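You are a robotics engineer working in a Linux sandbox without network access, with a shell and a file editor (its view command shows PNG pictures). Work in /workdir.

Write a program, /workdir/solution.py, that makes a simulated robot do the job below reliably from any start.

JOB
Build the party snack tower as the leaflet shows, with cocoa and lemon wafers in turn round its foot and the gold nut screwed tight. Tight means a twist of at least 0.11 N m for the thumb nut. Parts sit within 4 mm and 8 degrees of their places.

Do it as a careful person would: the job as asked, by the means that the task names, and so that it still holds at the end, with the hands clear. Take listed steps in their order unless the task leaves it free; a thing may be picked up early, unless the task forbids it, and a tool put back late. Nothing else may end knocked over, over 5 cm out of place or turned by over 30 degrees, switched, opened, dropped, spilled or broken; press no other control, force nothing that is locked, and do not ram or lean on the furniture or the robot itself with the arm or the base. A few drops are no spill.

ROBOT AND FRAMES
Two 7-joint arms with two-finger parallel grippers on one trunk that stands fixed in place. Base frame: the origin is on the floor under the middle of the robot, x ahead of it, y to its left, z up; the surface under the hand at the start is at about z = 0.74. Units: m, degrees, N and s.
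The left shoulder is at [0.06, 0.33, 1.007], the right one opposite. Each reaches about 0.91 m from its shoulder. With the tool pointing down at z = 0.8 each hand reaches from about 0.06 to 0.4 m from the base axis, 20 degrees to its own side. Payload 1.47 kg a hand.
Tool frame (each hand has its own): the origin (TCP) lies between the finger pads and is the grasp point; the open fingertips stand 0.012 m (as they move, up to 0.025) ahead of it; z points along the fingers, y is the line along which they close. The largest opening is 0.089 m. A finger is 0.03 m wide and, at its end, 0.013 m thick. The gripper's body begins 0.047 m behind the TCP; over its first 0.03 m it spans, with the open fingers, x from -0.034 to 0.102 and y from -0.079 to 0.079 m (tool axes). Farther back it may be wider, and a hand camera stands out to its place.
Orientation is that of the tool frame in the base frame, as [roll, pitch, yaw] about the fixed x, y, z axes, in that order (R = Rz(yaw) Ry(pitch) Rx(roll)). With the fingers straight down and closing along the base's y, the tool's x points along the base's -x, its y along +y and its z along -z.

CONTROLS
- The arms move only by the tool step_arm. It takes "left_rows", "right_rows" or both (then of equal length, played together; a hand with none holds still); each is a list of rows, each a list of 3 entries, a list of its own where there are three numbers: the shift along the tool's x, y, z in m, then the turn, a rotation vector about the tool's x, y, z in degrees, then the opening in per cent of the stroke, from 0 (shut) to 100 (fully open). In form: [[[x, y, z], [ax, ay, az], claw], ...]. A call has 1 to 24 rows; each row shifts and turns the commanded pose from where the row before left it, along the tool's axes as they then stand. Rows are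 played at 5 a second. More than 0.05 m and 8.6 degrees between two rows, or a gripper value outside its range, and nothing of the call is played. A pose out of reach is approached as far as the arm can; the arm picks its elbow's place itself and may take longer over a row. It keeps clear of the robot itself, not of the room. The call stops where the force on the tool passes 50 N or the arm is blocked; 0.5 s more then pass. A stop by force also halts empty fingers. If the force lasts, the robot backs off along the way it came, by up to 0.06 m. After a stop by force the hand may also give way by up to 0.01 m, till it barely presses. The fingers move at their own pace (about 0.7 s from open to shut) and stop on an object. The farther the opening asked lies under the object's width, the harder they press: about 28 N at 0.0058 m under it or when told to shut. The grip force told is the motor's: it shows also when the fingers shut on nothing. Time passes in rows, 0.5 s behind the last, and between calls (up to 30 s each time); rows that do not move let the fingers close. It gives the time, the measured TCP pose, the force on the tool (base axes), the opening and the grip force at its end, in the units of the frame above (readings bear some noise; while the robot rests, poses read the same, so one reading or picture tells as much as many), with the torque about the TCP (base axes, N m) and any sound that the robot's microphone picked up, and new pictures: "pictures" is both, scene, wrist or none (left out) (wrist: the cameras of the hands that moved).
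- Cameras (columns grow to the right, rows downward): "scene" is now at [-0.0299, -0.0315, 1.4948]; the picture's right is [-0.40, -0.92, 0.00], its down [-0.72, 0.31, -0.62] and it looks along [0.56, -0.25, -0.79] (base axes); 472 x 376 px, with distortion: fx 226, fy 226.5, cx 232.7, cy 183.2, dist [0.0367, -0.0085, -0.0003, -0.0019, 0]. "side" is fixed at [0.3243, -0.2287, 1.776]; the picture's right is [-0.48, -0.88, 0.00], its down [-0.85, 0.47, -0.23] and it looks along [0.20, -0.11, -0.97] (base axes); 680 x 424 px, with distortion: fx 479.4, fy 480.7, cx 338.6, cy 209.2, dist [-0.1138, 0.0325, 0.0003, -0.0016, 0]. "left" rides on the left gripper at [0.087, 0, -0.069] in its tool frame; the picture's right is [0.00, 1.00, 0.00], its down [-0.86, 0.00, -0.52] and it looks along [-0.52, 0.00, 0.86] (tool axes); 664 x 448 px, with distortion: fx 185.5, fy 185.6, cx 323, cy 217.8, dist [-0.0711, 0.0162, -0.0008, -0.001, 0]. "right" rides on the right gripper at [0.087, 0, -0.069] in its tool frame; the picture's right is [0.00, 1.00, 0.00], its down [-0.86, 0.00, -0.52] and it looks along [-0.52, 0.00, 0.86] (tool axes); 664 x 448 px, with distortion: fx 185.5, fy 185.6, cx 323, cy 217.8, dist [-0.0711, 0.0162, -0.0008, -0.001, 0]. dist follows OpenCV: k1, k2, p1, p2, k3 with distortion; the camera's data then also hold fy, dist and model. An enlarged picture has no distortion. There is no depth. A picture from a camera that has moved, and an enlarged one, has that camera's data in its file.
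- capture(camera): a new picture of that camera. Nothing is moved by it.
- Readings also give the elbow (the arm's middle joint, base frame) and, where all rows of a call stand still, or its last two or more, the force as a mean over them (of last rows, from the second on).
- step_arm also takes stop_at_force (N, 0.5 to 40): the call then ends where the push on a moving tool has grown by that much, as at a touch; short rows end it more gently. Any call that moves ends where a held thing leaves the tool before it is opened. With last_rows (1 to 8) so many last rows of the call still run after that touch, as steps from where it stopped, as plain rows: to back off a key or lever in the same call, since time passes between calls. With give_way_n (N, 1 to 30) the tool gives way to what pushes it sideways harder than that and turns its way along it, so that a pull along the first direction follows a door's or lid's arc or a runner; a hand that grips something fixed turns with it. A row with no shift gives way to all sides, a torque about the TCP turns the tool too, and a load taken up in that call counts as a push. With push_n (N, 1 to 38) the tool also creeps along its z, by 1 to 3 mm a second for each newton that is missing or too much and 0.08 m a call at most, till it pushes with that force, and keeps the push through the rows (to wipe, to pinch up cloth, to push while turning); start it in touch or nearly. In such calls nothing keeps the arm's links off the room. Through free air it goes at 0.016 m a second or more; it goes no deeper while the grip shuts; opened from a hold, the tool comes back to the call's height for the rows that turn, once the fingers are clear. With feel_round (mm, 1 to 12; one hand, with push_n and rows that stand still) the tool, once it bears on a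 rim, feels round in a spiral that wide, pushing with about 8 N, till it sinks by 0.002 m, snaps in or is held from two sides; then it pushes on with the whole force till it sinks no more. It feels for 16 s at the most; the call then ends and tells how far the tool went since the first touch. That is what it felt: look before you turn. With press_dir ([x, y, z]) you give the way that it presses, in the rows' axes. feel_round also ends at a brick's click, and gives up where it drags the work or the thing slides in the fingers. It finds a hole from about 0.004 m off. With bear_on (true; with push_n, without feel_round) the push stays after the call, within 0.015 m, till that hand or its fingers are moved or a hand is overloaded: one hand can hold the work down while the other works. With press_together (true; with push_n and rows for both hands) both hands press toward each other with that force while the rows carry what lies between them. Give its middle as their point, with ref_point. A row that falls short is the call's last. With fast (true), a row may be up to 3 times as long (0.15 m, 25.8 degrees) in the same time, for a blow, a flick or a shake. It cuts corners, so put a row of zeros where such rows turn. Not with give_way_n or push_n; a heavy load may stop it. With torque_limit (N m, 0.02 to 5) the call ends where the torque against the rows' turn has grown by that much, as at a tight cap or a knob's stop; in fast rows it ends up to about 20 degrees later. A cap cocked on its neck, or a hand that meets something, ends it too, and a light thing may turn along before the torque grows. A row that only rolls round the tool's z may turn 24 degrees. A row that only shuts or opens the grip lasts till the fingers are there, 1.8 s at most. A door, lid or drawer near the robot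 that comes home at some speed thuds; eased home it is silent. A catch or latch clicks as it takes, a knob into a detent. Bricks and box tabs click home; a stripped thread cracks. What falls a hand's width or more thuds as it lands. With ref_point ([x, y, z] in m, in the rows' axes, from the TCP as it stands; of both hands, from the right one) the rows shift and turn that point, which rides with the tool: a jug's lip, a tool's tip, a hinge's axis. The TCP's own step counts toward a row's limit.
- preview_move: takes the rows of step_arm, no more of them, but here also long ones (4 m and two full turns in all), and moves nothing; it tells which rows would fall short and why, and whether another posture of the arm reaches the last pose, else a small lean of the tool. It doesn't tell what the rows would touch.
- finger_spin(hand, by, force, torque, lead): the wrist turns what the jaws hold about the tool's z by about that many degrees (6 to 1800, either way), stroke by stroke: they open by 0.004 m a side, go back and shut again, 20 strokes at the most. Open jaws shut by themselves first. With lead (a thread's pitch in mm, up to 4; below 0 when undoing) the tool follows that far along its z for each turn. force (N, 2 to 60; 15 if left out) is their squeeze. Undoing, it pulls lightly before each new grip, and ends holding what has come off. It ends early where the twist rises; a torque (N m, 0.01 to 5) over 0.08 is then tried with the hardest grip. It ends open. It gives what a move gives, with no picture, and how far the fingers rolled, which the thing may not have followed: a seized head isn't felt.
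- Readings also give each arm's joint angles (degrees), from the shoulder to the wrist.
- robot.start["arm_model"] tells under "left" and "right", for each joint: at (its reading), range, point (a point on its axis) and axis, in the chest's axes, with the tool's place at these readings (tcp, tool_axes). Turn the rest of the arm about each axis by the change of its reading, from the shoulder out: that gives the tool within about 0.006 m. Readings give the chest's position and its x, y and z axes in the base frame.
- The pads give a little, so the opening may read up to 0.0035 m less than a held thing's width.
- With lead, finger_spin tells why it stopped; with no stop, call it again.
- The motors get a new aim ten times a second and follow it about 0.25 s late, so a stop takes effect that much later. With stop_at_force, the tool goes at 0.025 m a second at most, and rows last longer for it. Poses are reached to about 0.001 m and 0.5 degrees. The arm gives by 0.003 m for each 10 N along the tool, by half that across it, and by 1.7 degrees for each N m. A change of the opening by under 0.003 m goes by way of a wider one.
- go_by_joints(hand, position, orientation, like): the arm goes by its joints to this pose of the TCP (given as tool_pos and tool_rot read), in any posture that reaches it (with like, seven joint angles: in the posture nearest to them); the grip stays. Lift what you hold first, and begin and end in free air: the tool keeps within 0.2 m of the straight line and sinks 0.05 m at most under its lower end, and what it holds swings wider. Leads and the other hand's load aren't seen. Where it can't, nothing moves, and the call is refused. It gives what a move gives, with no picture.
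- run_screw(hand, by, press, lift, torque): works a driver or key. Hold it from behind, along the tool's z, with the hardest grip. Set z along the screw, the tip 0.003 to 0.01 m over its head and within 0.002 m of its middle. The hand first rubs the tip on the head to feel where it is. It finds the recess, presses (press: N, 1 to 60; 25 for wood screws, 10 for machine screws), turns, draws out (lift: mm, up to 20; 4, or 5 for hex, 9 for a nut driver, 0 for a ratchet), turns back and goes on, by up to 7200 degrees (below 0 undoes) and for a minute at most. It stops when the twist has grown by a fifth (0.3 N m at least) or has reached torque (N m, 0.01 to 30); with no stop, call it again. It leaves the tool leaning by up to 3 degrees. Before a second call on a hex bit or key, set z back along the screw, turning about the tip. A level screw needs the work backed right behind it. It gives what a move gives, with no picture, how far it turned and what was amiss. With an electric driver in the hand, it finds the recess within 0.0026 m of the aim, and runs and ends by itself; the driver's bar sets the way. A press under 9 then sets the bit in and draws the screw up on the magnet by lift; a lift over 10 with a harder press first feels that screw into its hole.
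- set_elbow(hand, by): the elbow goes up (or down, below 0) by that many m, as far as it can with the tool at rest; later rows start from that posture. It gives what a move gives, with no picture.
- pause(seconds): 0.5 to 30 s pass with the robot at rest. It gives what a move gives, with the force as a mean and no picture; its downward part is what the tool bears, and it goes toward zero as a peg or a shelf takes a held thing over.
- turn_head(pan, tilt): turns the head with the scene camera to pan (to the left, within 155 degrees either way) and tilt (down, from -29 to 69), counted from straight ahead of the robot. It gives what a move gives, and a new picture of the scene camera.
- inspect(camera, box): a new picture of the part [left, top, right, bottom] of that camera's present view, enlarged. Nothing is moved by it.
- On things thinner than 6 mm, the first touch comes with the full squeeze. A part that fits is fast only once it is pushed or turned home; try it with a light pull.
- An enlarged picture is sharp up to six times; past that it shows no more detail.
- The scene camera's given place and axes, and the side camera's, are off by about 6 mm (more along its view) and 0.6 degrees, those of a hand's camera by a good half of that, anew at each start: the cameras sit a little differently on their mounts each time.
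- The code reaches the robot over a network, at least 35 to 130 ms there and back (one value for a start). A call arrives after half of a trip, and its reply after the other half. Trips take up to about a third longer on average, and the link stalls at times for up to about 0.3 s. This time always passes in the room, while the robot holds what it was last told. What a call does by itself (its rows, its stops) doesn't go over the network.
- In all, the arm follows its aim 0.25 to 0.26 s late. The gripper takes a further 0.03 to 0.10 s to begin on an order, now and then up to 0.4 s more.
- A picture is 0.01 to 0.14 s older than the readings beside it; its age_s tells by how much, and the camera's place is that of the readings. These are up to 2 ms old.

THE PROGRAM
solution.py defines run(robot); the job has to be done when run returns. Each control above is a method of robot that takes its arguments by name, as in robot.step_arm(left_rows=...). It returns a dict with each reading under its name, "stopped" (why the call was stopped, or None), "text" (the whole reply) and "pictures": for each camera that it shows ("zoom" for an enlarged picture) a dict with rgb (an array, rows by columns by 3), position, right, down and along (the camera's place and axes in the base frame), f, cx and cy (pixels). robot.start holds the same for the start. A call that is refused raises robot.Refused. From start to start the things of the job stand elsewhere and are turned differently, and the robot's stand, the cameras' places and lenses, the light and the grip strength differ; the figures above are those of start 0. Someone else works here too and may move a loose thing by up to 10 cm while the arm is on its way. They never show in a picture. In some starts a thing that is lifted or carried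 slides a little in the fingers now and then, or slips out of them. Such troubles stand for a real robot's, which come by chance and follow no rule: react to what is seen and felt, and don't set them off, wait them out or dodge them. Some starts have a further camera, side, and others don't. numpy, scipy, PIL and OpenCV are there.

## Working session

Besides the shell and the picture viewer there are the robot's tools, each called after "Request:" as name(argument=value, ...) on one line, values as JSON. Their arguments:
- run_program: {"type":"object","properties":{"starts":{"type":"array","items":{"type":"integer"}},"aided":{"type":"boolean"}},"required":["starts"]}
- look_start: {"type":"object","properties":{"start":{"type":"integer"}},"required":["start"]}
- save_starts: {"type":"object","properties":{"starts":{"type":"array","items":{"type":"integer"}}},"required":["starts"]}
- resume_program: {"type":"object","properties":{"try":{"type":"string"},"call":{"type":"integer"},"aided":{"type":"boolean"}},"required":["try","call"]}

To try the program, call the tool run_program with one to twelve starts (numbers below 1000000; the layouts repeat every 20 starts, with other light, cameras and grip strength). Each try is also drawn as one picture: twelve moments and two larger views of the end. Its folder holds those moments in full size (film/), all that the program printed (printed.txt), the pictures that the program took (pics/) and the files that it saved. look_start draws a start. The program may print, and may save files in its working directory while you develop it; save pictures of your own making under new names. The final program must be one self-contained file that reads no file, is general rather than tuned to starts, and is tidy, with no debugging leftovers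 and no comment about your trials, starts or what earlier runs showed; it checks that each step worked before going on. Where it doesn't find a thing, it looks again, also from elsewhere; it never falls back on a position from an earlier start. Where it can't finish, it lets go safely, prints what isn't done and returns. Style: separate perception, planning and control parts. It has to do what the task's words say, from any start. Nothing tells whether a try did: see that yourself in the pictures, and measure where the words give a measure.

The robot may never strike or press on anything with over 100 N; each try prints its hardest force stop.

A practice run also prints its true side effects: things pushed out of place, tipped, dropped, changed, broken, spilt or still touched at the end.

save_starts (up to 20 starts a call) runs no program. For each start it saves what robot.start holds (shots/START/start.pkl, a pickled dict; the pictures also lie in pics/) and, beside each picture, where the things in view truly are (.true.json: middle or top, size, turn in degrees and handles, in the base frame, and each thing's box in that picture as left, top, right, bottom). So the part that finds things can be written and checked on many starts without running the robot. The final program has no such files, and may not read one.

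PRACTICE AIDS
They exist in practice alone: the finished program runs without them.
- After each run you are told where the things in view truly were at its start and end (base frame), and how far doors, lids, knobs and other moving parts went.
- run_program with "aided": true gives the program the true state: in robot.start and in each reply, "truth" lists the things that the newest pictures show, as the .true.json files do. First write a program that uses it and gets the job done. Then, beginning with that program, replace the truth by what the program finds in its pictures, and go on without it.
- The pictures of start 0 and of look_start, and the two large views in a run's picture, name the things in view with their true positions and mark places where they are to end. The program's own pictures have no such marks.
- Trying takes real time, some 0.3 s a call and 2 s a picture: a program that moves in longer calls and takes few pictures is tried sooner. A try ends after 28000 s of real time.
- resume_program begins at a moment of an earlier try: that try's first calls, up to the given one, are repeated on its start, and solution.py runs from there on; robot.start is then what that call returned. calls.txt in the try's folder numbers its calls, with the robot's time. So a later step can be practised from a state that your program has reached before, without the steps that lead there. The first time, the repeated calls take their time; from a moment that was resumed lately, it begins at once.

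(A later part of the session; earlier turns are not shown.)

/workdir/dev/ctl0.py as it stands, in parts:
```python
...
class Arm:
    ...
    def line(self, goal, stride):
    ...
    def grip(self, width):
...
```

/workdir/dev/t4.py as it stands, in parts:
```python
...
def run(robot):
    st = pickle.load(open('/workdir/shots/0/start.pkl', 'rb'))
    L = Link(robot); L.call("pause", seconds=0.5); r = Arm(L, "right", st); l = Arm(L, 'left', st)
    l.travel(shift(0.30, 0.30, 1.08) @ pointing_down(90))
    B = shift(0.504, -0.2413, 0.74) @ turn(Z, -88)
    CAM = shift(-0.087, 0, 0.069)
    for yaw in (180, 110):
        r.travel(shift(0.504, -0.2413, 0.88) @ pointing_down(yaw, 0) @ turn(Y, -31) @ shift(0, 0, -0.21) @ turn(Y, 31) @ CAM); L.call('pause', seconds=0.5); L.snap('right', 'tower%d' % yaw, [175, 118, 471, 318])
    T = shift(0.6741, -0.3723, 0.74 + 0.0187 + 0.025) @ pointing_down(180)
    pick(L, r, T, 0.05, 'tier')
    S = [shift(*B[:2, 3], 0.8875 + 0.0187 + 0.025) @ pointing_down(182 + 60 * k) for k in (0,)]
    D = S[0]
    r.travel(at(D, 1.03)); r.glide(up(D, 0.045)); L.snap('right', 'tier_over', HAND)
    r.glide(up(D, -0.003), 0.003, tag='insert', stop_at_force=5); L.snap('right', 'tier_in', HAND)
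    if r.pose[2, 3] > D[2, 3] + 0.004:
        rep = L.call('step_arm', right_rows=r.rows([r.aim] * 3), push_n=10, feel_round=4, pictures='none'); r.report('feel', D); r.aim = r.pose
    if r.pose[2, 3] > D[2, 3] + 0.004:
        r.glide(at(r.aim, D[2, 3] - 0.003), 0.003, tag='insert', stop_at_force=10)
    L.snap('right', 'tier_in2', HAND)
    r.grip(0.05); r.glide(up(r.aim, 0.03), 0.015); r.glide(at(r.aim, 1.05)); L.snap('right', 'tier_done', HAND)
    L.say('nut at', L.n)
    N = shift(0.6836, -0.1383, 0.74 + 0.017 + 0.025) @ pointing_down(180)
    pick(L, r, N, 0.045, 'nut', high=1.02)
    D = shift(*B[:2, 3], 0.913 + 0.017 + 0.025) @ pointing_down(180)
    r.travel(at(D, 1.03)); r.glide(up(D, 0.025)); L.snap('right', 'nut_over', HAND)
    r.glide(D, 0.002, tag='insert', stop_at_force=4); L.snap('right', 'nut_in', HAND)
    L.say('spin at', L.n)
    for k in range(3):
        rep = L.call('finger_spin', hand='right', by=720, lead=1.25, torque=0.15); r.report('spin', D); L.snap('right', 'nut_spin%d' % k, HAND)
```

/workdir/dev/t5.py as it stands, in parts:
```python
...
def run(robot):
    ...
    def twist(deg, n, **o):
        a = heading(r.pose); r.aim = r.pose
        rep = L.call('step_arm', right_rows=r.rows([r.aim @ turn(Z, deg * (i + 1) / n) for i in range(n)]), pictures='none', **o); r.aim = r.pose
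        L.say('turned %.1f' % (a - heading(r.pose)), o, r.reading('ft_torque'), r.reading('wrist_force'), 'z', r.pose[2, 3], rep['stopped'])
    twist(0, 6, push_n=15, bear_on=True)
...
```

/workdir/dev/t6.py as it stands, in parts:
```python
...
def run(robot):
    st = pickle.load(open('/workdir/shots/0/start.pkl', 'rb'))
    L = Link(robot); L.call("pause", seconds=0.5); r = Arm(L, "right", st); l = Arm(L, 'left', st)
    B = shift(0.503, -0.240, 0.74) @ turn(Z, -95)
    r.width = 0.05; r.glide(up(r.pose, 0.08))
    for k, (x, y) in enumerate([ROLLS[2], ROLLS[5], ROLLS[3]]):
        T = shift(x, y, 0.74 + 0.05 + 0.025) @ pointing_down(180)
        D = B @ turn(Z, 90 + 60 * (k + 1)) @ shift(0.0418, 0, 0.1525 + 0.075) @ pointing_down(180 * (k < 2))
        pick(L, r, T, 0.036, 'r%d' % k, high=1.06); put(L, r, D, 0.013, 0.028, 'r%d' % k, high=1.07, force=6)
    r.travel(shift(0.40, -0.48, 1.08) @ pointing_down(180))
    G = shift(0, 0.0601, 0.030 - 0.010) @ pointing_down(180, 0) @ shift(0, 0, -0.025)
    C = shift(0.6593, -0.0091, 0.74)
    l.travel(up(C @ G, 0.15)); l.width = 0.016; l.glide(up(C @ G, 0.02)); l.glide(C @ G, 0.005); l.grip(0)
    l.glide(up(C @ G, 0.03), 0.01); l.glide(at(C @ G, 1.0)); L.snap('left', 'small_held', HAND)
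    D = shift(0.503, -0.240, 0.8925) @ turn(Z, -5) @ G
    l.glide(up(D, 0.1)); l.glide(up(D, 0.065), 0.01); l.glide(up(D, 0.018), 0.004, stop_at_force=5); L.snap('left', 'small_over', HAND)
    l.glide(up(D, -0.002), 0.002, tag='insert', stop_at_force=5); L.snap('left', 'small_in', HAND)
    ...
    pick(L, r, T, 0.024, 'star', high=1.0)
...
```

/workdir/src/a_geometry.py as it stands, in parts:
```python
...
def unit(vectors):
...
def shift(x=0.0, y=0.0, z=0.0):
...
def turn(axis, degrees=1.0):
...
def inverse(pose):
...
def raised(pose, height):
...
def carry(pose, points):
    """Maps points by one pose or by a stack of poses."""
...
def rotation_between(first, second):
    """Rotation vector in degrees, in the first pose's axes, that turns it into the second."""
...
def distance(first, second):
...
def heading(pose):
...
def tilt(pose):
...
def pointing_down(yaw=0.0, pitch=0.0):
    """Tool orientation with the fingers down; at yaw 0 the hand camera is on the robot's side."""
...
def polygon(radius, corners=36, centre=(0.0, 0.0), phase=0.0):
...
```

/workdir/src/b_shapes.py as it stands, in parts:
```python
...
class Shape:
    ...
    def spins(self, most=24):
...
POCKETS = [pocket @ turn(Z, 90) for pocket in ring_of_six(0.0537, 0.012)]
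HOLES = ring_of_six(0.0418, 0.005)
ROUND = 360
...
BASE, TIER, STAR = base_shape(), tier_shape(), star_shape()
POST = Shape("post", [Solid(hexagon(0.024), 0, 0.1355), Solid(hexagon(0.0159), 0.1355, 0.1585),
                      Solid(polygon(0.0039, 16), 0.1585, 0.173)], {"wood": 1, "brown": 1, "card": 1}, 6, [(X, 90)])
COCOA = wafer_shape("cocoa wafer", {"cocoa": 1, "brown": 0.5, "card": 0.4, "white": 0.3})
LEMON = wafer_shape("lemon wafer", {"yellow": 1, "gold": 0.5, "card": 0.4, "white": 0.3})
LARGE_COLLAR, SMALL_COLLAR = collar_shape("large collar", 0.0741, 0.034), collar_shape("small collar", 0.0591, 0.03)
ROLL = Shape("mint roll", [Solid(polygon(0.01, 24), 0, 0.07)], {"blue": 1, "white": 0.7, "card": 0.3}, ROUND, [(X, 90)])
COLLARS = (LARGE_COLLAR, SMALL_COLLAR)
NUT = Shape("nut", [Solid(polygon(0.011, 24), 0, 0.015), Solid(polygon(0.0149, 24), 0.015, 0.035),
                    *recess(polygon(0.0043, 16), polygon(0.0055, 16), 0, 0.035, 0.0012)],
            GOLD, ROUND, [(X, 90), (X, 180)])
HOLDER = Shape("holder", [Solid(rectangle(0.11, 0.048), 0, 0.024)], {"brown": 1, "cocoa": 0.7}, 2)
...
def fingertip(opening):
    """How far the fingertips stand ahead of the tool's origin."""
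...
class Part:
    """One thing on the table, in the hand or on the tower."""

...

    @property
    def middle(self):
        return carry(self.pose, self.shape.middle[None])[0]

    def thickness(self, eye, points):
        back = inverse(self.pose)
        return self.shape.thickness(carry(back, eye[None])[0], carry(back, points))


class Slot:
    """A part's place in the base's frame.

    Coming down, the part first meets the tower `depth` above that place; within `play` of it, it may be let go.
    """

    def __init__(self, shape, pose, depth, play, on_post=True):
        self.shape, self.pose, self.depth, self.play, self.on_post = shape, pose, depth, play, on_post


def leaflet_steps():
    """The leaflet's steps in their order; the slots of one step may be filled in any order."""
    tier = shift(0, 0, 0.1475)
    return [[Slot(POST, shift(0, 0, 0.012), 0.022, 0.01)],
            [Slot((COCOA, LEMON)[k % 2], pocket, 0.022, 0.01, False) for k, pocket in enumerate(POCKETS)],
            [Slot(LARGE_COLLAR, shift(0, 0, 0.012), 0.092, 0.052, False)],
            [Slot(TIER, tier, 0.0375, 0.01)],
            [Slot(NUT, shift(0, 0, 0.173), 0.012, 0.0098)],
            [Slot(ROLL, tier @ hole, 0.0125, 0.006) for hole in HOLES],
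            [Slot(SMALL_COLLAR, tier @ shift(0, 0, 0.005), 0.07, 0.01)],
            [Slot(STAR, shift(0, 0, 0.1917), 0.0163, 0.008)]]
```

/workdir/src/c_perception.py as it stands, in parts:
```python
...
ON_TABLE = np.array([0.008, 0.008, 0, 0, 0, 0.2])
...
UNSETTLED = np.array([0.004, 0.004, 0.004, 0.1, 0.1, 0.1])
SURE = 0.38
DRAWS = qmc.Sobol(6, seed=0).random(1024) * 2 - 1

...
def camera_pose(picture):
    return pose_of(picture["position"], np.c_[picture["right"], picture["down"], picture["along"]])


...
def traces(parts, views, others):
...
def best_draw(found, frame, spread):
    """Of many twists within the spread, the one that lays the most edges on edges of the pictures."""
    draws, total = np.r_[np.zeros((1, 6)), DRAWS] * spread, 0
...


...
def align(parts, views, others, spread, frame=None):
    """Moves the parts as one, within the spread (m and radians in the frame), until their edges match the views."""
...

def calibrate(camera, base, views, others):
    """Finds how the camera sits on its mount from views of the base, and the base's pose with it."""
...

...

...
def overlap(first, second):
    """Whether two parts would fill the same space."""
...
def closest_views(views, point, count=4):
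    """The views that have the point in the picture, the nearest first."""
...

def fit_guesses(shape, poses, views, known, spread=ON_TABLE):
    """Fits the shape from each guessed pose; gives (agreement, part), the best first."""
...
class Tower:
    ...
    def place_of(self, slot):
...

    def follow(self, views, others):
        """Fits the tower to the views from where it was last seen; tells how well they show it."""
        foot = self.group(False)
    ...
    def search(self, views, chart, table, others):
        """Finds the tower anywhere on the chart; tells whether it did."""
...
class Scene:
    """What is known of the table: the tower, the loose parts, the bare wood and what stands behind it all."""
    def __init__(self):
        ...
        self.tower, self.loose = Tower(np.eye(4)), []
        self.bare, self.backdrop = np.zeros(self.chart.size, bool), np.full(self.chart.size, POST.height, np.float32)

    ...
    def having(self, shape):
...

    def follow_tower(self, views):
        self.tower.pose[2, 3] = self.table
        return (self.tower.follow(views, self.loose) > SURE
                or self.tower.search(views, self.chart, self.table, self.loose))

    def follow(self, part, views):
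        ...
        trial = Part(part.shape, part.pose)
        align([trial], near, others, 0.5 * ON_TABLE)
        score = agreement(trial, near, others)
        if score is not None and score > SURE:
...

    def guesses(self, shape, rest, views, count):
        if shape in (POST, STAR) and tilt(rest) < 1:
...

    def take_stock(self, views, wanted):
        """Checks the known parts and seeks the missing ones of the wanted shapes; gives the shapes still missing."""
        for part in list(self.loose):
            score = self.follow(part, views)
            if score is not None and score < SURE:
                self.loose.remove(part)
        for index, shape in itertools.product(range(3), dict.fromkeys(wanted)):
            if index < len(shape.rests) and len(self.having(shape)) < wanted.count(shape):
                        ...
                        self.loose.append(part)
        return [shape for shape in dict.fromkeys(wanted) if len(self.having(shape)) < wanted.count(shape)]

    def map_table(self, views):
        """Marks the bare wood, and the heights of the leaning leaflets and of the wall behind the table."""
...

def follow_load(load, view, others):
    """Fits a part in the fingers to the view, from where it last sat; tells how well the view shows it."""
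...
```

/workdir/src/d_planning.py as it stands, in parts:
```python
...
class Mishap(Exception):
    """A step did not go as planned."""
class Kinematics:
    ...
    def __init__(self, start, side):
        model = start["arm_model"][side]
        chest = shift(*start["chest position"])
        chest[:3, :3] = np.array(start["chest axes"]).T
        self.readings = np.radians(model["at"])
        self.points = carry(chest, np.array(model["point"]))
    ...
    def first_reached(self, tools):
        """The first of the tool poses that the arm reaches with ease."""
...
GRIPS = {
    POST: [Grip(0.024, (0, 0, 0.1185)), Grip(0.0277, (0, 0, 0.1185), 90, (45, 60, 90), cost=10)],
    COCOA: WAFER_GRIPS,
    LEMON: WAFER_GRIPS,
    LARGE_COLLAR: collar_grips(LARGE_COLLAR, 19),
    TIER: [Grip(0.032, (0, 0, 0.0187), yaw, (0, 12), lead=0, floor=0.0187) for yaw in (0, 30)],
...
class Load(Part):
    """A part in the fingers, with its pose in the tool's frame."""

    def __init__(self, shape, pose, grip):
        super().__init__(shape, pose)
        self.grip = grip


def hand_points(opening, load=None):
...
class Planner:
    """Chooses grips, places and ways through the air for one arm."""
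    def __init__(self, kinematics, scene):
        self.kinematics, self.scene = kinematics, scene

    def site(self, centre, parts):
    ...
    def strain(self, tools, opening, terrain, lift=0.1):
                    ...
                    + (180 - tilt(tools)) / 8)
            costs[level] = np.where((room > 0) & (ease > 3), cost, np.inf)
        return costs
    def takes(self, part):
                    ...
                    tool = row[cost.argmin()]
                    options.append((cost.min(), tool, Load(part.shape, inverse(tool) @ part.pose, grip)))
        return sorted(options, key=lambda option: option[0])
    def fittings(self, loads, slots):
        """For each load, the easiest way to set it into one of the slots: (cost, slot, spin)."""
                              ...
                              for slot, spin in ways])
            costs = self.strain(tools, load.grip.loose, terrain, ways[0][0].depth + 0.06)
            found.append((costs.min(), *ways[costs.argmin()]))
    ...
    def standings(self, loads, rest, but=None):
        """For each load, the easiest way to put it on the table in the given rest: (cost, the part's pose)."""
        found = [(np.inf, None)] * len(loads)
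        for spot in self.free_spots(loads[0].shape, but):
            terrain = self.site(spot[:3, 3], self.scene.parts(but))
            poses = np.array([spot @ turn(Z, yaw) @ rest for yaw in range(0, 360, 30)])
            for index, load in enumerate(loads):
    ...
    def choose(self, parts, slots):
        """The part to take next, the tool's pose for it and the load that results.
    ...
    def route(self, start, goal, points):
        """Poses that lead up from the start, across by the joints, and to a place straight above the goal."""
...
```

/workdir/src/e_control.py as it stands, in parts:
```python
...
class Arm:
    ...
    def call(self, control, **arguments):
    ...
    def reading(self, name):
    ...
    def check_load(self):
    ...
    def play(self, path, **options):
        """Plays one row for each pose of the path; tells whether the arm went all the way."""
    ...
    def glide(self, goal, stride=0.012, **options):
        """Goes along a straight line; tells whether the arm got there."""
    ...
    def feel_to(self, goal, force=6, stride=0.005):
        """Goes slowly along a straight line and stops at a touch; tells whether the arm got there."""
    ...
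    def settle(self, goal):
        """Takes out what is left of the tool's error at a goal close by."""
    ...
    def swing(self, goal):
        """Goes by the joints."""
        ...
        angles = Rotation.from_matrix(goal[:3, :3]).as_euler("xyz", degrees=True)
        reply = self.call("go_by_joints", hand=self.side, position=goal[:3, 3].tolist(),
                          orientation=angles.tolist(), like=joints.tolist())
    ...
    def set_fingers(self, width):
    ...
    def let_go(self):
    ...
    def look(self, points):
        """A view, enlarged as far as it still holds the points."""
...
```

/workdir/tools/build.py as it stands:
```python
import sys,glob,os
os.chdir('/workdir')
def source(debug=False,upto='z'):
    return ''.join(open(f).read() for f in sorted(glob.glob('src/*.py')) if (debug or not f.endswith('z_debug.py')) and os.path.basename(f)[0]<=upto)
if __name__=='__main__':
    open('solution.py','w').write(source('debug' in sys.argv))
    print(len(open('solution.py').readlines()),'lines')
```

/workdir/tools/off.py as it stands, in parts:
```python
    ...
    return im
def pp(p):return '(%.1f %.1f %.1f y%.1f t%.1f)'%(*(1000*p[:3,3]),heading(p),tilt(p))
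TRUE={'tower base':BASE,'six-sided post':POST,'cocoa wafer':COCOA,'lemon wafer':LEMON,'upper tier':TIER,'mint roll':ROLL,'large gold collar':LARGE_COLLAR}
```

```bash
cd /workdir && python3 - <<'E'
s=open('src/b_shapes.py').read()
s=s[:s.index('class Slot:')]+'''class Slot:
    """A part's place in the base's frame.

    The part is held `over` that place for a last look, meets a close fit `depth` above it, and may be let go once
    it is within `play` of it.
    """

    def __init__(self, shape, pose, over, depth, play, on_post=True):
        self.shape, self.pose, self.on_post = shape, pose, on_post
        self.over, self.depth, self.play = over, depth, play


def leaflet_steps():
    """The leaflet's steps in their order; the slots of one step may be filled in any order."""
    tier = shift(0, 0, 0.1475)
    return [[Slot(POST, shift(0, 0, 0.012), 0.04, 0.022, 0.01)],
            [Slot((COCOA, LEMON)[k % 2], pocket, 0.04, 0.022, 0.01, False) for k, pocket in enumerate(POCKETS)],
            [Slot(LARGE_COLLAR, shift(0, 0, 0.012), 0.08, 0.022, 0.052, False)],
            [Slot(TIER, tier, 0.052, 0.023, 0.01)],
            [Slot(NUT, shift(0, 0, 0.173), 0.03, 0.012, 0.0098)],
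            [Slot(ROLL, tier @ hole, 0.03, 0.0125, 0.006) for hole in HOLES],
            [Slot(SMALL_COLLAR, tier @ shift(0, 0, 0.005), 0.057, 0.0125, 0.01)],
            [Slot(STAR, shift(0, 0, 0.1917), 0.035, 0.0163, 0.008)]]
'''
open('src/b_shapes.py','w').write(s)

s=open('src/c_perception.py').read()
s=s.replace("SURE = 0.38\n","# Agreement above which a part counts as seen, and below which it counts as gone.\nSURE, GONE = 0.38, 0.27\n")
s=s.replace('''        align([trial], near, others, 0.5 * ON_TABLE)
''','''        turnable = part.shape.symmetry < ROUND or 20 < tilt(part.pose) < 160
        align([trial], near, others, 0.5 * ON_TABLE * [1, 1, 1, 1, 1, turnable])
''')
s=s.replace('''    def guesses(self, shape, rest, views, count):''','''    def check(self, parts, views):
        """Fits the parts to the views and forgets those that are gone; tells whether all are still there."""
        scores = [self.follow(part, views) for part in parts]
        gone = [part for part, score in zip(parts, scores) if score is not None and score < GONE]
        self.loose = [part for part in self.loose if part not in gone]
        return not gone

    def examine(self, slot, views):
        """The part that the views show in or on the slot, if any, and whether it sits as it should."""
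        place = self.tower.place_of(slot)
        others = [part for part in self.parts() if part.shape is not slot.shape or distance(part.pose, place) > 0.01]
        poses = [place @ shift(0, 0, share * slot.depth) for share in (0, 0.5, 1)]
        if slot.shape in COLLARS:
            angle = np.degrees(slot.depth / slot.shape.radius / 2)
            poses += [poses[1] @ spin @ turn(X, angle) for spin in BASE.spins()]
        fits = fit_guesses(slot.shape, poses, views, others, UNSETTLED)
        if not fits or fits[0][0] < SURE:
            return None, False
        error = inverse(place) @ fits[0][1].pose
        aside = np.linalg.norm(carry(error, slot.shape.middle[None])[0] - slot.shape.middle)
        return fits[0][1], aside < 0.0035 and tilt(error) < (2.5 if slot.shape in COLLARS else 6)

    def guesses(self, shape, rest, views, count):''')
s=s.replace('''        for part in list(self.loose):
            score = self.follow(part, views)
            if score is not None and score < SURE:
                self.loose.remove(part)
        for index, shape in itertools.product(range(3), dict.fromkeys(wanted)):''','''        self.check(list(self.loose), views)
        for index, shape in itertools.product(range(3), SOUGHT):''')
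s=s.replace("return [shape for shape in dict.fromkeys(wanted) if len","return [shape for shape in SOUGHT if len")
s=s.replace("DRAWS = ","SOUGHT = (TIER, LARGE_COLLAR, SMALL_COLLAR, LEMON, COCOA, ROLL, NUT, HOLDER, STAR, POST)\nDRAWS = ")
s=s.replace('''        return (self.tower.follow(views, self.loose) > SURE
                or''','''        return (self.tower.follow(views, self.loose) > SURE
                or''')
open('src/c_perception.py','w').write(s)

s=open('src/d_planning.py').read()
s=s.replace('''    """A part in the fingers, with its pose in the tool's frame."""

    def __init__(self, shape, pose, grip):
        super().__init__(shape, pose)
        self.grip = grip
''','''    """A part in the fingers: its pose in the tool's frame, where it came from, and the tries made to fit it."""

    def __init__(self, part, tool, grip):
        super().__init__(part.shape, inverse(tool) @ part.pose)
        self.origin, self.grip, self.tries = part.pose, grip, 0
''')
s=s.replace("Load(part.shape, inverse(tool) @ part.pose, grip)","Load(part, tool, grip)")
s=s.replace("ways[0][0].depth + 0.06)","ways[0][0].over + 0.04)")
s=s.replace('''        self.kinematics, self.scene = kinematics, scene
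''','''        self.kinematics, self.scene, self.failed = kinematics, scene, []
''')
s=s.replace('''            costs[level] = np.where''','''            for pose in self.failed:
                cost += 25 * (np.abs((tools - pose) * [1, 1, 1, 10]).max((1, 2)) < 0.15)
            costs[level] = np.where''')
s=s.replace('''        found = [(np.inf, None)] * len(loads)
        for spot''','''        found = [(np.inf, None)] * len(loads)
        if loads[0].shape is STAR and tilt(rest) < 1:
            return found
        for spot''')
open('src/d_planning.py','w').write(s)
E
cat > src/f_job.py <<'E'


# ======================================================================================================
# The job
# ======================================================================================================

PARKED = shift(0.3, 0.3, 1.08) @ pointing_down(90)
FIRST_LOOKOUTS = [(0.42, -0.2), (0.42, 0.05), (0.42, -0.5), (0.62, -0.2), (0.62, 0.05), (0.62, -0.5)]
# Places to look from, counted from the base: the usual ones, then others for what those do not show.
LOOKOUTS = [(0, 0.22), (0.2, 0.22), (0.2, -0.02), (0.2, -0.26), (0.2, -0.48), (0, -0.48), (0, -0.26), (0, -0.02)]
SPARE_LOOKOUTS = [(0.1, 0.1), (0.1, -0.14), (0.1, -0.37), (0.1, -0.62), (0.3, -0.4), (0.3, -0.14), (-0.1, -0.3),
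                  (-0.1, 0.1)]
# Sideways shifts with which a part that does not go in is tried again.
PECKS = np.r_[np.zeros((1, 2)), polygon(0.0014, 4), polygon(0.0026, 4, phase=45)]
THREAD_PITCH = 1.25
TIGHT = 0.22
PATIENCE = 8


def box(centre, low, high):
    """The corners of a box, given from a centre."""
    return centre + np.array(list(itertools.product(*zip(low, high))))


class Builder:
    """Carries out the leaflet's steps with the right arm, and checks each one."""

    def __init__(self, robot):
        self.arm, self.idle_arm = Arm(robot, "right"), Arm(robot, "left")
        self.scene, self.steps = Scene(), leaflet_steps()
        self.planner = Planner(self.arm.kinematics, self.scene)
        self.unsure, self.tight = False, False

    def open_slots(self, slots=None):
        return [slot for slot in slots or itertools.chain(*self.steps) if slot not in self.scene.tower.filled]

    def wanted(self):
        return [HOLDER] + [slot.shape for slot in self.open_slots()]

    # ---- Moving and looking ----

    def travel(self, goal):
        arm = self.arm
        way = self.planner.route(arm.aim, goal, hand_points(arm.reading("opening"), arm.load))
        if distance(way[0], arm.aim) > 0.001 and not arm.glide(way[0]):
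            raise Mishap("the hand was held back on its way up")
        for pose in way[1:]:
            arm.swing(pose)
        if distance(way[-1], goal) > 0.001 and not arm.feel_to(goal, 8):
            raise Mishap("the hand met something on its way down")

    def rise(self, height):
        """Lifts the hand straight up, by the height or as far as it reaches."""
        lifts = [raised(self.arm.aim, lift) for lift in np.linspace(height, 0, 8)]
        self.arm.glide(self.arm.kinematics.first_reached(lifts), 0.008)

    def overlook(self, spot):
        """A view of the table round a spot, from high above it."""
        spot, tool = np.r_[spot, self.scene.table], pointing_down(180, 20)
        tool = shift(*spot + 0.38 * Z - (tool @ self.arm.mount)[:3, 3]) @ tool
        inward = unit((self.arm.kinematics.shoulder - spot) * [1, 1, 0])
        self.travel(self.arm.kinematics.first_reached([shift(*0.02 * k * inward) @ tool for k in range(20)]))
        return self.arm.look(box(spot, (-0.2, -0.36, 0), (0.29, 0.36, 0)))

    def circle(self, height, yaws, aside=0.0):
        """Views of the tower from each side that the hand can get to."""
        centre, views = self.scene.tower.pose[:3, 3], []
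        for yaw in yaws:
            try:
                self.travel(self.arm.kinematics.first_reached(
                    [shift(*centre + height * Z) @ pointing_down(yaw) @ shift(aside)]))
            except Mishap:
                continue
            views.append(self.arm.look(box(centre, (-0.1, -0.1, 0), (0.1, 0.1, self.scene.tower.top - centre[2]))))
        return views

    def calibrate(self, views):
        base = Part(BASE, self.scene.tower.pose)
        calibrate(self.arm.camera, base, views, self.scene.loose)
        self.scene.tower.pose, self.scene.table = base.pose, base.pose[2, 3]

    def survey(self):
        """Finds the base, calibrates the camera on it, and finds everything else."""
        scene, views = self.scene, []
        self.idle_arm.swing(PARKED)
        for spot in FIRST_LOOKOUTS:
            views.append(self.overlook(spot))
            if scene.tower.search(views, scene.chart, scene.table, []):
                break
        else:
            raise Mishap("the base is not to be found")
        close = self.circle(0.235, (60, 180, 300))
        views += [self.overlook(scene.tower.pose[:2, 3] + offset) for offset in LOOKOUTS]
        self.calibrate(close + closest_views(views, scene.tower.pose[:3, 3], 5))
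        self.unsure = bool(scene.take_stock(views, self.wanted()))
        scene.map_table(views)
        if scene.having(POST):
            close += self.circle(0.13, (60, 180, 300))
            self.calibrate(close + closest_views(views, scene.tower.pose[:3, 3], 5))

    def look_round(self, step):
        """Finds again whatever has moved or fallen: first near the hand, then all over the table."""
        scene, views = self.scene, []
        centre, hand = scene.tower.pose[:2, 3], self.arm.pose[:2, 3]
        if np.linalg.norm(hand - centre) < 0.13:
            self.audit(step)
        spots = sorted(centre + LOOKOUTS, key=lambda spot: np.linalg.norm(spot - hand)) + list(centre + SPARE_LOOKOUTS)
        for count, spot in enumerate(spots, 1):
            views.append(self.overlook(spot))
            if count in (2, 4, 8, 12, 16):
                near = closest_views(views, scene.tower.pose[:3, 3], 3)
                tower_seen = not near or scene.follow_tower(near)
                if not scene.take_stock(views[-8:], self.wanted()) and tower_seen:
                    break
        self.unsure = False

    def audit(self, slots):
        """Looks at the tower from all round, and notes which of the slots are filled as they should be."""
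        scene, tower = self.scene, self.scene.tower
        views = self.circle(max(tower.top - scene.table, 0.17) + 0.06, (300, 180, 60), 0.07)
        if not scene.follow_tower(views):
            raise Mishap("the tower is not to be seen")
        for slot in slots:
            self.note(slot, *scene.examine(slot, views))

    def note(self, slot, part, seated):
        """Books a slot as filled or open; a part that sits badly counts as loose again."""
        scene = self.scene
        scene.tower.filled = [other for other in scene.tower.filled if other is not slot] + [slot] * seated
        if part is not None:
            scene.loose = [other for other in scene.loose if not overlap(other, part)] + [part] * (not seated)

    # ---- Handling ----

    def pick(self, slots):
        """Takes up a part for one of the slots."""
        arm, scene = self.arm, self.scene
        parts = [part for part in scene.loose if any(part.shape is slot.shape for slot in slots)]
        if not parts:
            raise Mishap(f"no {slots[0].shape.name} is to be found")
        part, tool, load = self.planner.choose(parts, slots)
        self.planner.failed.append(tool)
        top = max(carry(part.pose, part.shape.corners)[:, 2].max() + 0.05, scene.table + 0.135)
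        hover = arm.kinematics.first_reached([raised(tool, lift) for lift in np.linspace(top - tool[2, 3], 0.04, 6)])
        self.travel(hover)
        arm.set_fingers(load.grip.wide)
        view = arm.look(box(part.middle, (-0.1, -0.1, -0.04), (0.1, 0.1, 0.04)))
        near = [other for other in scene.loose if np.linalg.norm(other.middle - part.middle) < 0.2]
        if not scene.check(near, [view]):
            raise Mishap("things have been moved")
        tool, load.origin = part.pose @ inverse(load.pose), part.pose
        arm.glide(raised(tool, hover[2, 3] - tool[2, 3]), 0.003)
        if not arm.feel_to(tool) and distance(arm.pose, tool) > 0.003:
            raise Mishap(f"the hand met something on its way to the {part.shape.name}")
        arm.set_fingers(0)
        scene.loose.remove(part)
        load.pose = shift(*(inverse(arm.pose) @ tool)[:3, 3] * [1, 0, 1]) @ load.pose
        arm.load = load
        arm.check_load()
        self.planner.failed.pop()

    def look_with_load(self, points):
        """A view of the points and of the load, whose place in the fingers is measured anew."""
        arm = self.arm
        view = arm.look(np.r_[points, carry(arm.pose @ arm.load.pose, arm.load.shape.corners)])
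        follow_load(arm.load, view, [])
        return view

    def put_down(self):
        """Sets the load on a free spot of the table, upright if it can be, or else where it came from."""
        arm, load = self.arm, self.arm.load
        stands = (self.planner.standings([load], rest)[0] for rest in load.shape.rests[:2])
        place = next((pose for cost, pose in stands if np.isfinite(cost)), load.origin)
        self.travel(raised(place, 0.04) @ inverse(load.pose))
        self.look_with_load(place[None, :3, 3])
        arm.glide(raised(place, 0.035) @ inverse(load.pose), 0.004)
        arm.feel_to(raised(place, -0.004) @ inverse(load.pose), 4, 0.003)
        arm.let_go()
        self.scene.loose.append(Part(load.shape, place))
        self.rise(0.05)

    def line_up(self, slots):
        """Brings the load just over a slot, measuring the tower on the way; gives the slot and the load's seat."""
        arm, scene, tower, load = self.arm, self.scene, self.scene.tower, self.arm.load
        views = []
        for close in (False, True):
            _, slot, spin = self.planner.fittings([load], slots)[0]
            seat = tower.place_of(slot) @ spin
            if close:
                goal = seat @ shift(0, 0, slot.over) @ inverse(load.pose)
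                points = box(seat[:3, 3], (-0.06, -0.06, 0), (0.06, 0.06, 0.03))
            else:
                tool = raised(seat, max(tower.top, scene.table + 0.1) + 0.03 - seat[2, 3]) @ inverse(load.pose)
                back = -unit(tool[:3, 0] * [1, 1, 0])
                goal = arm.kinematics.first_reached([shift(*way * back - drop * Z) @ tool for drop in (0, 0.015)
                                                     for way in (0.08, 0.06, 0.04, 0.02, 0, -0.04)])
                points = box(tower.pose[:3, 3], (-0.1, -0.1, 0), (0.1, 0.1, tower.top - scene.table))
            self.travel(goal)
            views.append(self.look_with_load(points))
            if not scene.follow_tower(views):
                raise Mishap("the tower is not to be seen")
        return slot, tower.place_of(slot) @ spin

    def insert(self, slot, seat):
        """Lowers the load into the slot, trying a little to each side if it meets the rim; tells whether it is in."""
        arm = self.arm

        def tool(height, aside=(0, 0)):
            return shift(*aside, 0) @ seat @ shift(0, 0, height) @ inverse(arm.load.pose)
        height = slot.depth + 0.004
        arm.glide(tool(slot.over), 0.003)
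        if not arm.feel_to(tool(height), 5):
            return False
        arm.settle(tool(height))
        for count, aside in enumerate(PECKS):
            if count:
                arm.feel_to(tool(height, aside), 5, 0.001)
            arm.feel_to(tool(-0.002, aside), 5, 0.003)
            height = (inverse(seat) @ arm.pose @ arm.load.pose)[2, 3]
            if height < slot.play:
                return True
            height += 0.004
            arm.glide(raised(arm.aim, 0.004), 0.002)
        return False

    def lower_round_wafers(self, slot, seat):
        """Lowers the large collar as far as the inner finger fits between two wafers; tells whether it got there."""
        arm = self.arm
        outward = unit((seat @ inverse(arm.load.pose) @ [0, 0, fingertip(0), 1] - seat[:, 3])[:3] * [1, 1, 0])

        def tool(height, aside):
            return shift(*aside * outward + height * Z) @ seat @ inverse(arm.load.pose)
        arm.glide(tool(slot.over, 0.003), 0.003)
        if not arm.feel_to(tool(0.058, 0.003), 4, 0.003):
            return False
        arm.settle(tool(0.056, 0.0006))
        if not arm.feel_to(tool(0.032, 0.0006), 3, 0.002):
            arm.glide(raised(arm.aim, 0.001))
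        return (inverse(seat) @ arm.pose @ arm.load.pose)[2, 3] < slot.play

    def screw_down(self, seat):
        """Spins the nut down its thread and tightens it; the hand ends open round it."""
        arm, home = self.arm, seat @ inverse(self.arm.load.pose)
        opening, arm.load = arm.load.grip.wide, None
        for _ in range(6):
            stopped = arm.call("finger_spin", hand=arm.side, by=720, lead=THREAD_PITCH, torque=0.07)["stopped"]
            arm.aim, arm.width = arm.pose, opening
            arm.glide(raised(home, 0.001 if stopped else max(0.001, arm.pose[2, 3] - home[2, 3] - 0.001)), 0.003)
            if stopped and self.tighten(opening):
                return True
        return False

    def tighten(self, opening):
        """Turns the nut in small steps, pressing so that the tower cannot turn along; tells whether it is tight."""
        arm = self.arm
        arm.set_fingers(0)
        arm.play([arm.aim] * 6, push_n=15, bear_on=True)
        tight = False
        for _ in range(20):
            arm.play([arm.aim @ turn(Z, 2.5)] * 3, push_n=15, bear_on=True)
            tight = arm.reading("ft_torque")[2] > TIGHT
            if tight:
                break
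        arm.set_fingers(opening)
        return tight

    def place(self, slots):
        """Sets the load into one of the slots and checks that it sits there."""
        arm, scene, shape = self.arm, self.scene, self.arm.load.shape
        arm.load.tries += 1
        slot, seat = self.line_up(slots)
        if not (self.lower_round_wafers if shape is LARGE_COLLAR else self.insert)(slot, seat):
            self.planner.failed.append(seat @ inverse(arm.load.pose))
            raise Mishap(f"the {shape.name} does not go in")
        if shape is NUT:
            self.tight = self.screw_down(seat)
        else:
            arm.let_go()
        self.rise(0.11 if shape is LARGE_COLLAR else 0.07)
        view = arm.look(box(seat[:3, 3], (-0.09, -0.09, 0), (0.09, 0.09, shape.height)))
        scene.tower.filled.append(slot)
        if not (scene.follow_tower([view]) and scene.examine(slot, [view])[1]):
            self.audit([slot])
        if slot not in scene.tower.filled:
            raise Mishap(f"the {shape.name} does not sit right")

    # ---- The whole job ----

    def advance(self, step):
        """One move towards finishing the step."""
        load, slots = self.arm.load, self.open_slots(step)
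        if load is None:
            self.look_round(step) if self.unsure else self.pick(slots)
        elif load.tries < 2 and np.isfinite(self.planner.fittings([load], slots)[0][0]):
            self.place(slots)
        else:
            self.put_down()

    def build(self, step):
        """Finishes a step, in spite of a few mishaps."""
        mishaps = 0
        for _ in range(8 * (PATIENCE + len(step))):
            if not self.open_slots(step):
                return
            try:
                self.advance(step)
            except Mishap as mishap:
                print(f"Mishap: {mishap}.")
                mishaps, self.unsure = mishaps + 1, True
                if mishaps > PATIENCE + len(step):
                    break
        raise Mishap(f"the step with the {step[0].shape.name} does not come off")

    def withdraw(self):
        """Lets go of anything still held and takes the hand clear of the tower."""
        if self.arm.load is not None:
            self.put_down()
        self.overlook(self.scene.tower.pose[:2, 3] + (0, -0.26))

    def report(self):
        undone = [f"{slot.shape.name} not in place" for slot in self.open_slots()] + ["nut not tight"] * (not self.tight)
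        print("Not done: " + ", ".join(undone) + "." if undone else "The tower is built and its nut is tight.")


def run(robot):
    builder = Builder(robot)
    try:
        builder.survey()
        for step in builder.steps:
            builder.build(step)
    except Mishap as mishap:
        print(f"Giving up: {mishap}.")
    try:
        builder.withdraw()
    except Mishap as mishap:
        print(f"The hand could not be taken clear: {mishap}.")
    builder.report()
E
python3 - <<'E'
s=open('/workdir/src/c_perception.py').read()
s=s.replace('''    def follow(self, views, others):
        """Fits the tower''','''    @property
    def top(self):
        return max(part.pose[2, 3] + part.shape.height for part in self.parts)

    def follow(self, views, others):
        """Fits the tower''')
open('/workdir/src/c_perception.py','w').write(s)
E
cat > src/z_debug.py <<'E'


# ---------------- development only ----------------
import pickle, time, os, traceback, json
class D:
    n = 0; log = None; views = []; b = None; t = 0
CFG = json.load(open('/workdir/dev/cfg.json'))
SH = {s.name: s for s in SOUGHT + (BASE,)}
def say(*a): print(*a, file=D.log, flush=True)
def pp(p): return '(%.1f %.1f %.1f y%.1f t%.1f)' % (*(1000 * p[:3, 3]), heading(p), tilt(p))
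def mm(v): return '[' + ' '.join('%.1f' % (1000 * x) for x in v) + ']'
def dg(v): return '[' + ' '.join('%.1f' % x for x in v) + ']'
def wrap(owner, name):
    def deco(f):
        old = getattr(owner, name) if owner else globals()[name]
        new = lambda *a, **k: f(old, *a, **k)
        setattr(owner, name, new) if owner else globals().__setitem__(name, new)
    return deco
@wrap(Arm, 'call')
def _(old, self, control, **k):
    D.n += 1
    r = old(self, control, **k); D.t = r.get('time', D.t)
    extra = ' | '.join(l[:110] for l in r['text'].split('\n') if not l.startswith(('left_', 'right_', 'chest', 'head', 'time', 'right joints', 'left joints')) and 'as was asked' not in l)
    if control != 'inspect':
        say('  #%d t%.0f %s%s z%.4f e%s r%s F%s Tz%.2f w%.4f %s%s' % (D.n, D.t, control[:5], len(k.get('right_rows', [])) or '', self.pose[2, 3], mm((self.pose - (self.aim if control != 'go_by_joints' else shift(*k['position'])))[:3, 3]), dg(rotation_between(self.aim, self.pose)) if control != 'go_by_joints' else '', self.reading('wrist_force'), self.reading('ft_torque')[2], self.reading('opening'), 'STOP ' if r['stopped'] else '', extra))
    else: D.pic = r['pictures']['zoom']
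    return r
@wrap(Arm, 'look')
def _(old, self, points):
    v = old(self, points); v.rgb = D.pic['rgb']; v.n = D.n
    ok, buf = cv2.imencode('.png', v.rgb)
    pickle.dump(dict(n=D.n, png=buf, pic={k: x for k, x in D.pic.items() if k != 'rgb'}, tool=self.pose, opening=self.reading('opening'), state=state(D.b, False)), open('v/%04d.pkl' % D.n, 'wb'))
    say('  look #%d f%.0f' % (D.n, v.focal)); return v
def overlay(views, parts, tag):
    for v in views:
        im = cv2.resize(v.rgb, None, fx=1.5, fy=1.5, interpolation=cv2.INTER_CUBIC); keep, v.load = v.load, []
        for t in traces(parts + keep, [v], []):
            for u in t.pixels: cv2.circle(im, (int((u[0] * 1.5 + .25) * 16), int((u[1] * 1.5 + .25) * 16)), 13, (0, 255, 0), -1, cv2.LINE_AA, 4)
        v.load = keep
        cv2.imwrite('o/%04d_%s.jpg' % (v.n, tag), im[..., ::-1], [1, 88])
def sc(x): return '--' if x is None else '%d' % (100 * x)
@wrap(None, 'fit_guesses')
def _(old, shape, *a, **k):
    f = old(shape, *a, **k); say('   fits', shape.name, ' '.join(sc(x) for x, _ in f[:9]), pp(f[0][1].pose) if f else ''); return f
@wrap(None, 'calibrate')
def _(old, cam, base, views, others):
    old(cam, base, views, others); say('CAL', len(views), mm(cam.correction[:3, 3]), np.round(rotation_between(np.eye(4), cam.correction), 2), pp(base.pose))
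@wrap(None, 'follow_load')
def _(old, load, view, others):
    before = load.pose; s = old(load, view, others); m = load.shape.middle[None]
    say('   load', sc(s), 'moved', mm((carry(load.pose, m) - carry(before, m))[0]), dg(rotation_between(inverse(before), inverse(load.pose)))); return s
@wrap(Tower, 'follow')
def _(old, self, views, others):
    before = self.pose.copy(); s = old(self, views, others)
    say('   tower', sc(s), pp(self.pose), 'moved', mm((self.pose - before)[:3, 3]), 'lean', dg(rotation_between(np.eye(4), self.lean))); return s
@wrap(Scene, 'follow_tower')
def _(old, self, views):
    r = old(self, views); overlay(views[-1:], self.tower.parts, 'tower'); return r
@wrap(Scene, 'follow')
def _(old, self, part, views):
    before = part.middle; s = old(self, part, views); D.line.append('%s:%s(%.1f)' % (part.shape.name[:3], sc(s), 1000 * np.linalg.norm(part.middle - before))); return s
@wrap(Scene, 'check')
def _(old, self, parts, views):
    D.line = []; r = old(self, parts, views); say('   check', ' '.join(D.line))
    if len(views) == 1: overlay(views, self.parts(), 'check')
    return r
@wrap(Scene, 'take_stock')
def _(old, self, views, wanted):
    r = old(self, views, wanted); say('STOCK missing', [s.name for s in r]); overlay(views, self.parts(), 'stock'); return r
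@wrap(Scene, 'examine')
def _(old, self, slot, views):
    p, ok = old(self, slot, views)
    if p is not None:
        e = inverse(self.tower.place_of(slot)) @ p.pose; m = slot.shape.middle
        say('EXAM', slot.shape.name, ok, mm(carry(e, m[None])[0] - m), 'tilt %.1f' % tilt(e))
    else: say('EXAM', slot.shape.name, 'not seen')
    return p, ok
@wrap(Planner, 'choose')
def _(old, self, parts, slots):
    t = time.process_time(); part, tool, load = old(self, parts, slots)
    say('PICK', part.shape.name, pp(part.pose), 'tool', pp(tool), 'w', load.grip.width, load.grip.final, '%.1fs' % (time.process_time() - t)); return part, tool, load
@wrap(Builder, 'line_up')
def _(old, self, slots):
    slot, seat = old(self, slots); say('SEAT', pp(seat), 'tool', pp(seat @ inverse(self.arm.load.pose))); return slot, seat
for _name in ('insert', 'lower_round_wafers'):
    @wrap(Builder, _name)
    def _(old, self, slot, seat):
        n = D.n; r = old(self, slot, seat); say('INSERT', slot.shape.name, r, 'calls', D.n - n, mm((inverse(seat) @ self.arm.pose @ self.arm.load.pose)[:3, 3])); return r
def state(b, full=True):
    s, a = b.scene, b.arm; slots = sum(b.steps, []); L = a.load
    d = dict(n=D.n, table=s.table, pose=s.tower.pose.copy(), lean=s.tower.lean, filled=[slots.index(x) for x in s.tower.filled], loose=[(p.shape.name, p.pose) for p in s.loose], corr=a.camera.correction, wood=a.camera.wood, width=a.width, aim=a.aim, unsure=b.unsure, tight=b.tight,
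             load=L and (L.shape.name, L.pose, L.origin, GRIPS[L.shape].index(L.grip), L.tries))
    if full: d.update(bare=np.packbits(s.bare), backdrop=s.backdrop.astype(np.float16), readings={k: v for k, v in a.readings.items() if k not in ('pictures',)})
    return d
def restore(b, d):
    s, a = b.scene, b.arm; slots = sum(b.steps, [])
    s.table, s.tower.pose, s.tower.lean, s.tower.filled = d['table'], d['pose'], d['lean'], [slots[i] for i in d['filled']]
    s.loose = [Part(SH[n], p) for n, p in d['loose']]; a.camera.correction, a.camera.wood, a.width, a.aim, b.unsure, b.tight = d['corr'], d['wood'], d['width'], d['aim'], d['unsure'], d['tight']
    a.load = None
    if d['load']:
        n, pose, origin, g, tries = d['load']; a.load = Load(Part(SH[n], origin), np.eye(4), GRIPS[SH[n]][g]); a.load.pose, a.load.tries = pose, tries
    if 'bare' in d:
        s.bare = np.unpackbits(d['bare'])[:s.bare.size].reshape(s.bare.shape) > 0; s.backdrop = d['backdrop'].astype(np.float32); a.readings = d['readings']
@wrap(Builder, 'advance')
def _(old, self, step):
    pickle.dump(state(self), open('s/%04d.pkl' % D.n, 'wb')); say('STATE', D.n, 't%.0f' % D.t)
    try: old(self, step)
    except Mishap as m: say('MISHAP #%d' % D.n, m); raise
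def run(robot):
    D.log = open('log.txt', 'w')
    for d in 'vos': os.makedirs(d, exist_ok=True)
    resumed = 'arm_model' not in robot.start
    if resumed: robot.start = pickle.load(open('/workdir/runs/%s/start.pkl' % CFG['run'], 'rb'))
    pickle.dump(dict(robot.start), open('start.pkl', 'wb'))
    D.b = b = Builder(robot)
    try:
        try:
            if resumed:
                restore(b, pickle.load(open('/workdir/runs/%s/s/%04d.pkl' % (CFG['run'], CFG['call']), 'rb'))); D.n = CFG['call']
            else: b.survey()
            pickle.dump(state(b), open('s/%04d.pkl' % D.n, 'wb'))
            for step in b.steps[:CFG.get('steps', 99)]: b.build(step)
        except Mishap as m: print('Giving up', m); say('GIVEUP', m)
        if CFG.get('steps', 99) > 0: b.finish() if hasattr(b, 'finish') else b.withdraw()
        b.report() if CFG.get('steps', 99) > 8 else 0
    except Exception:
        say(traceback.format_exc()); print(traceback.format_exc()[-400:])
    say('END t%.0f' % D.t)
E
echo '{"steps": 0}' > dev/cfg.json; python3 tools/build.py debug; python3 -c "import solution"
```

```text
1687 lines
```

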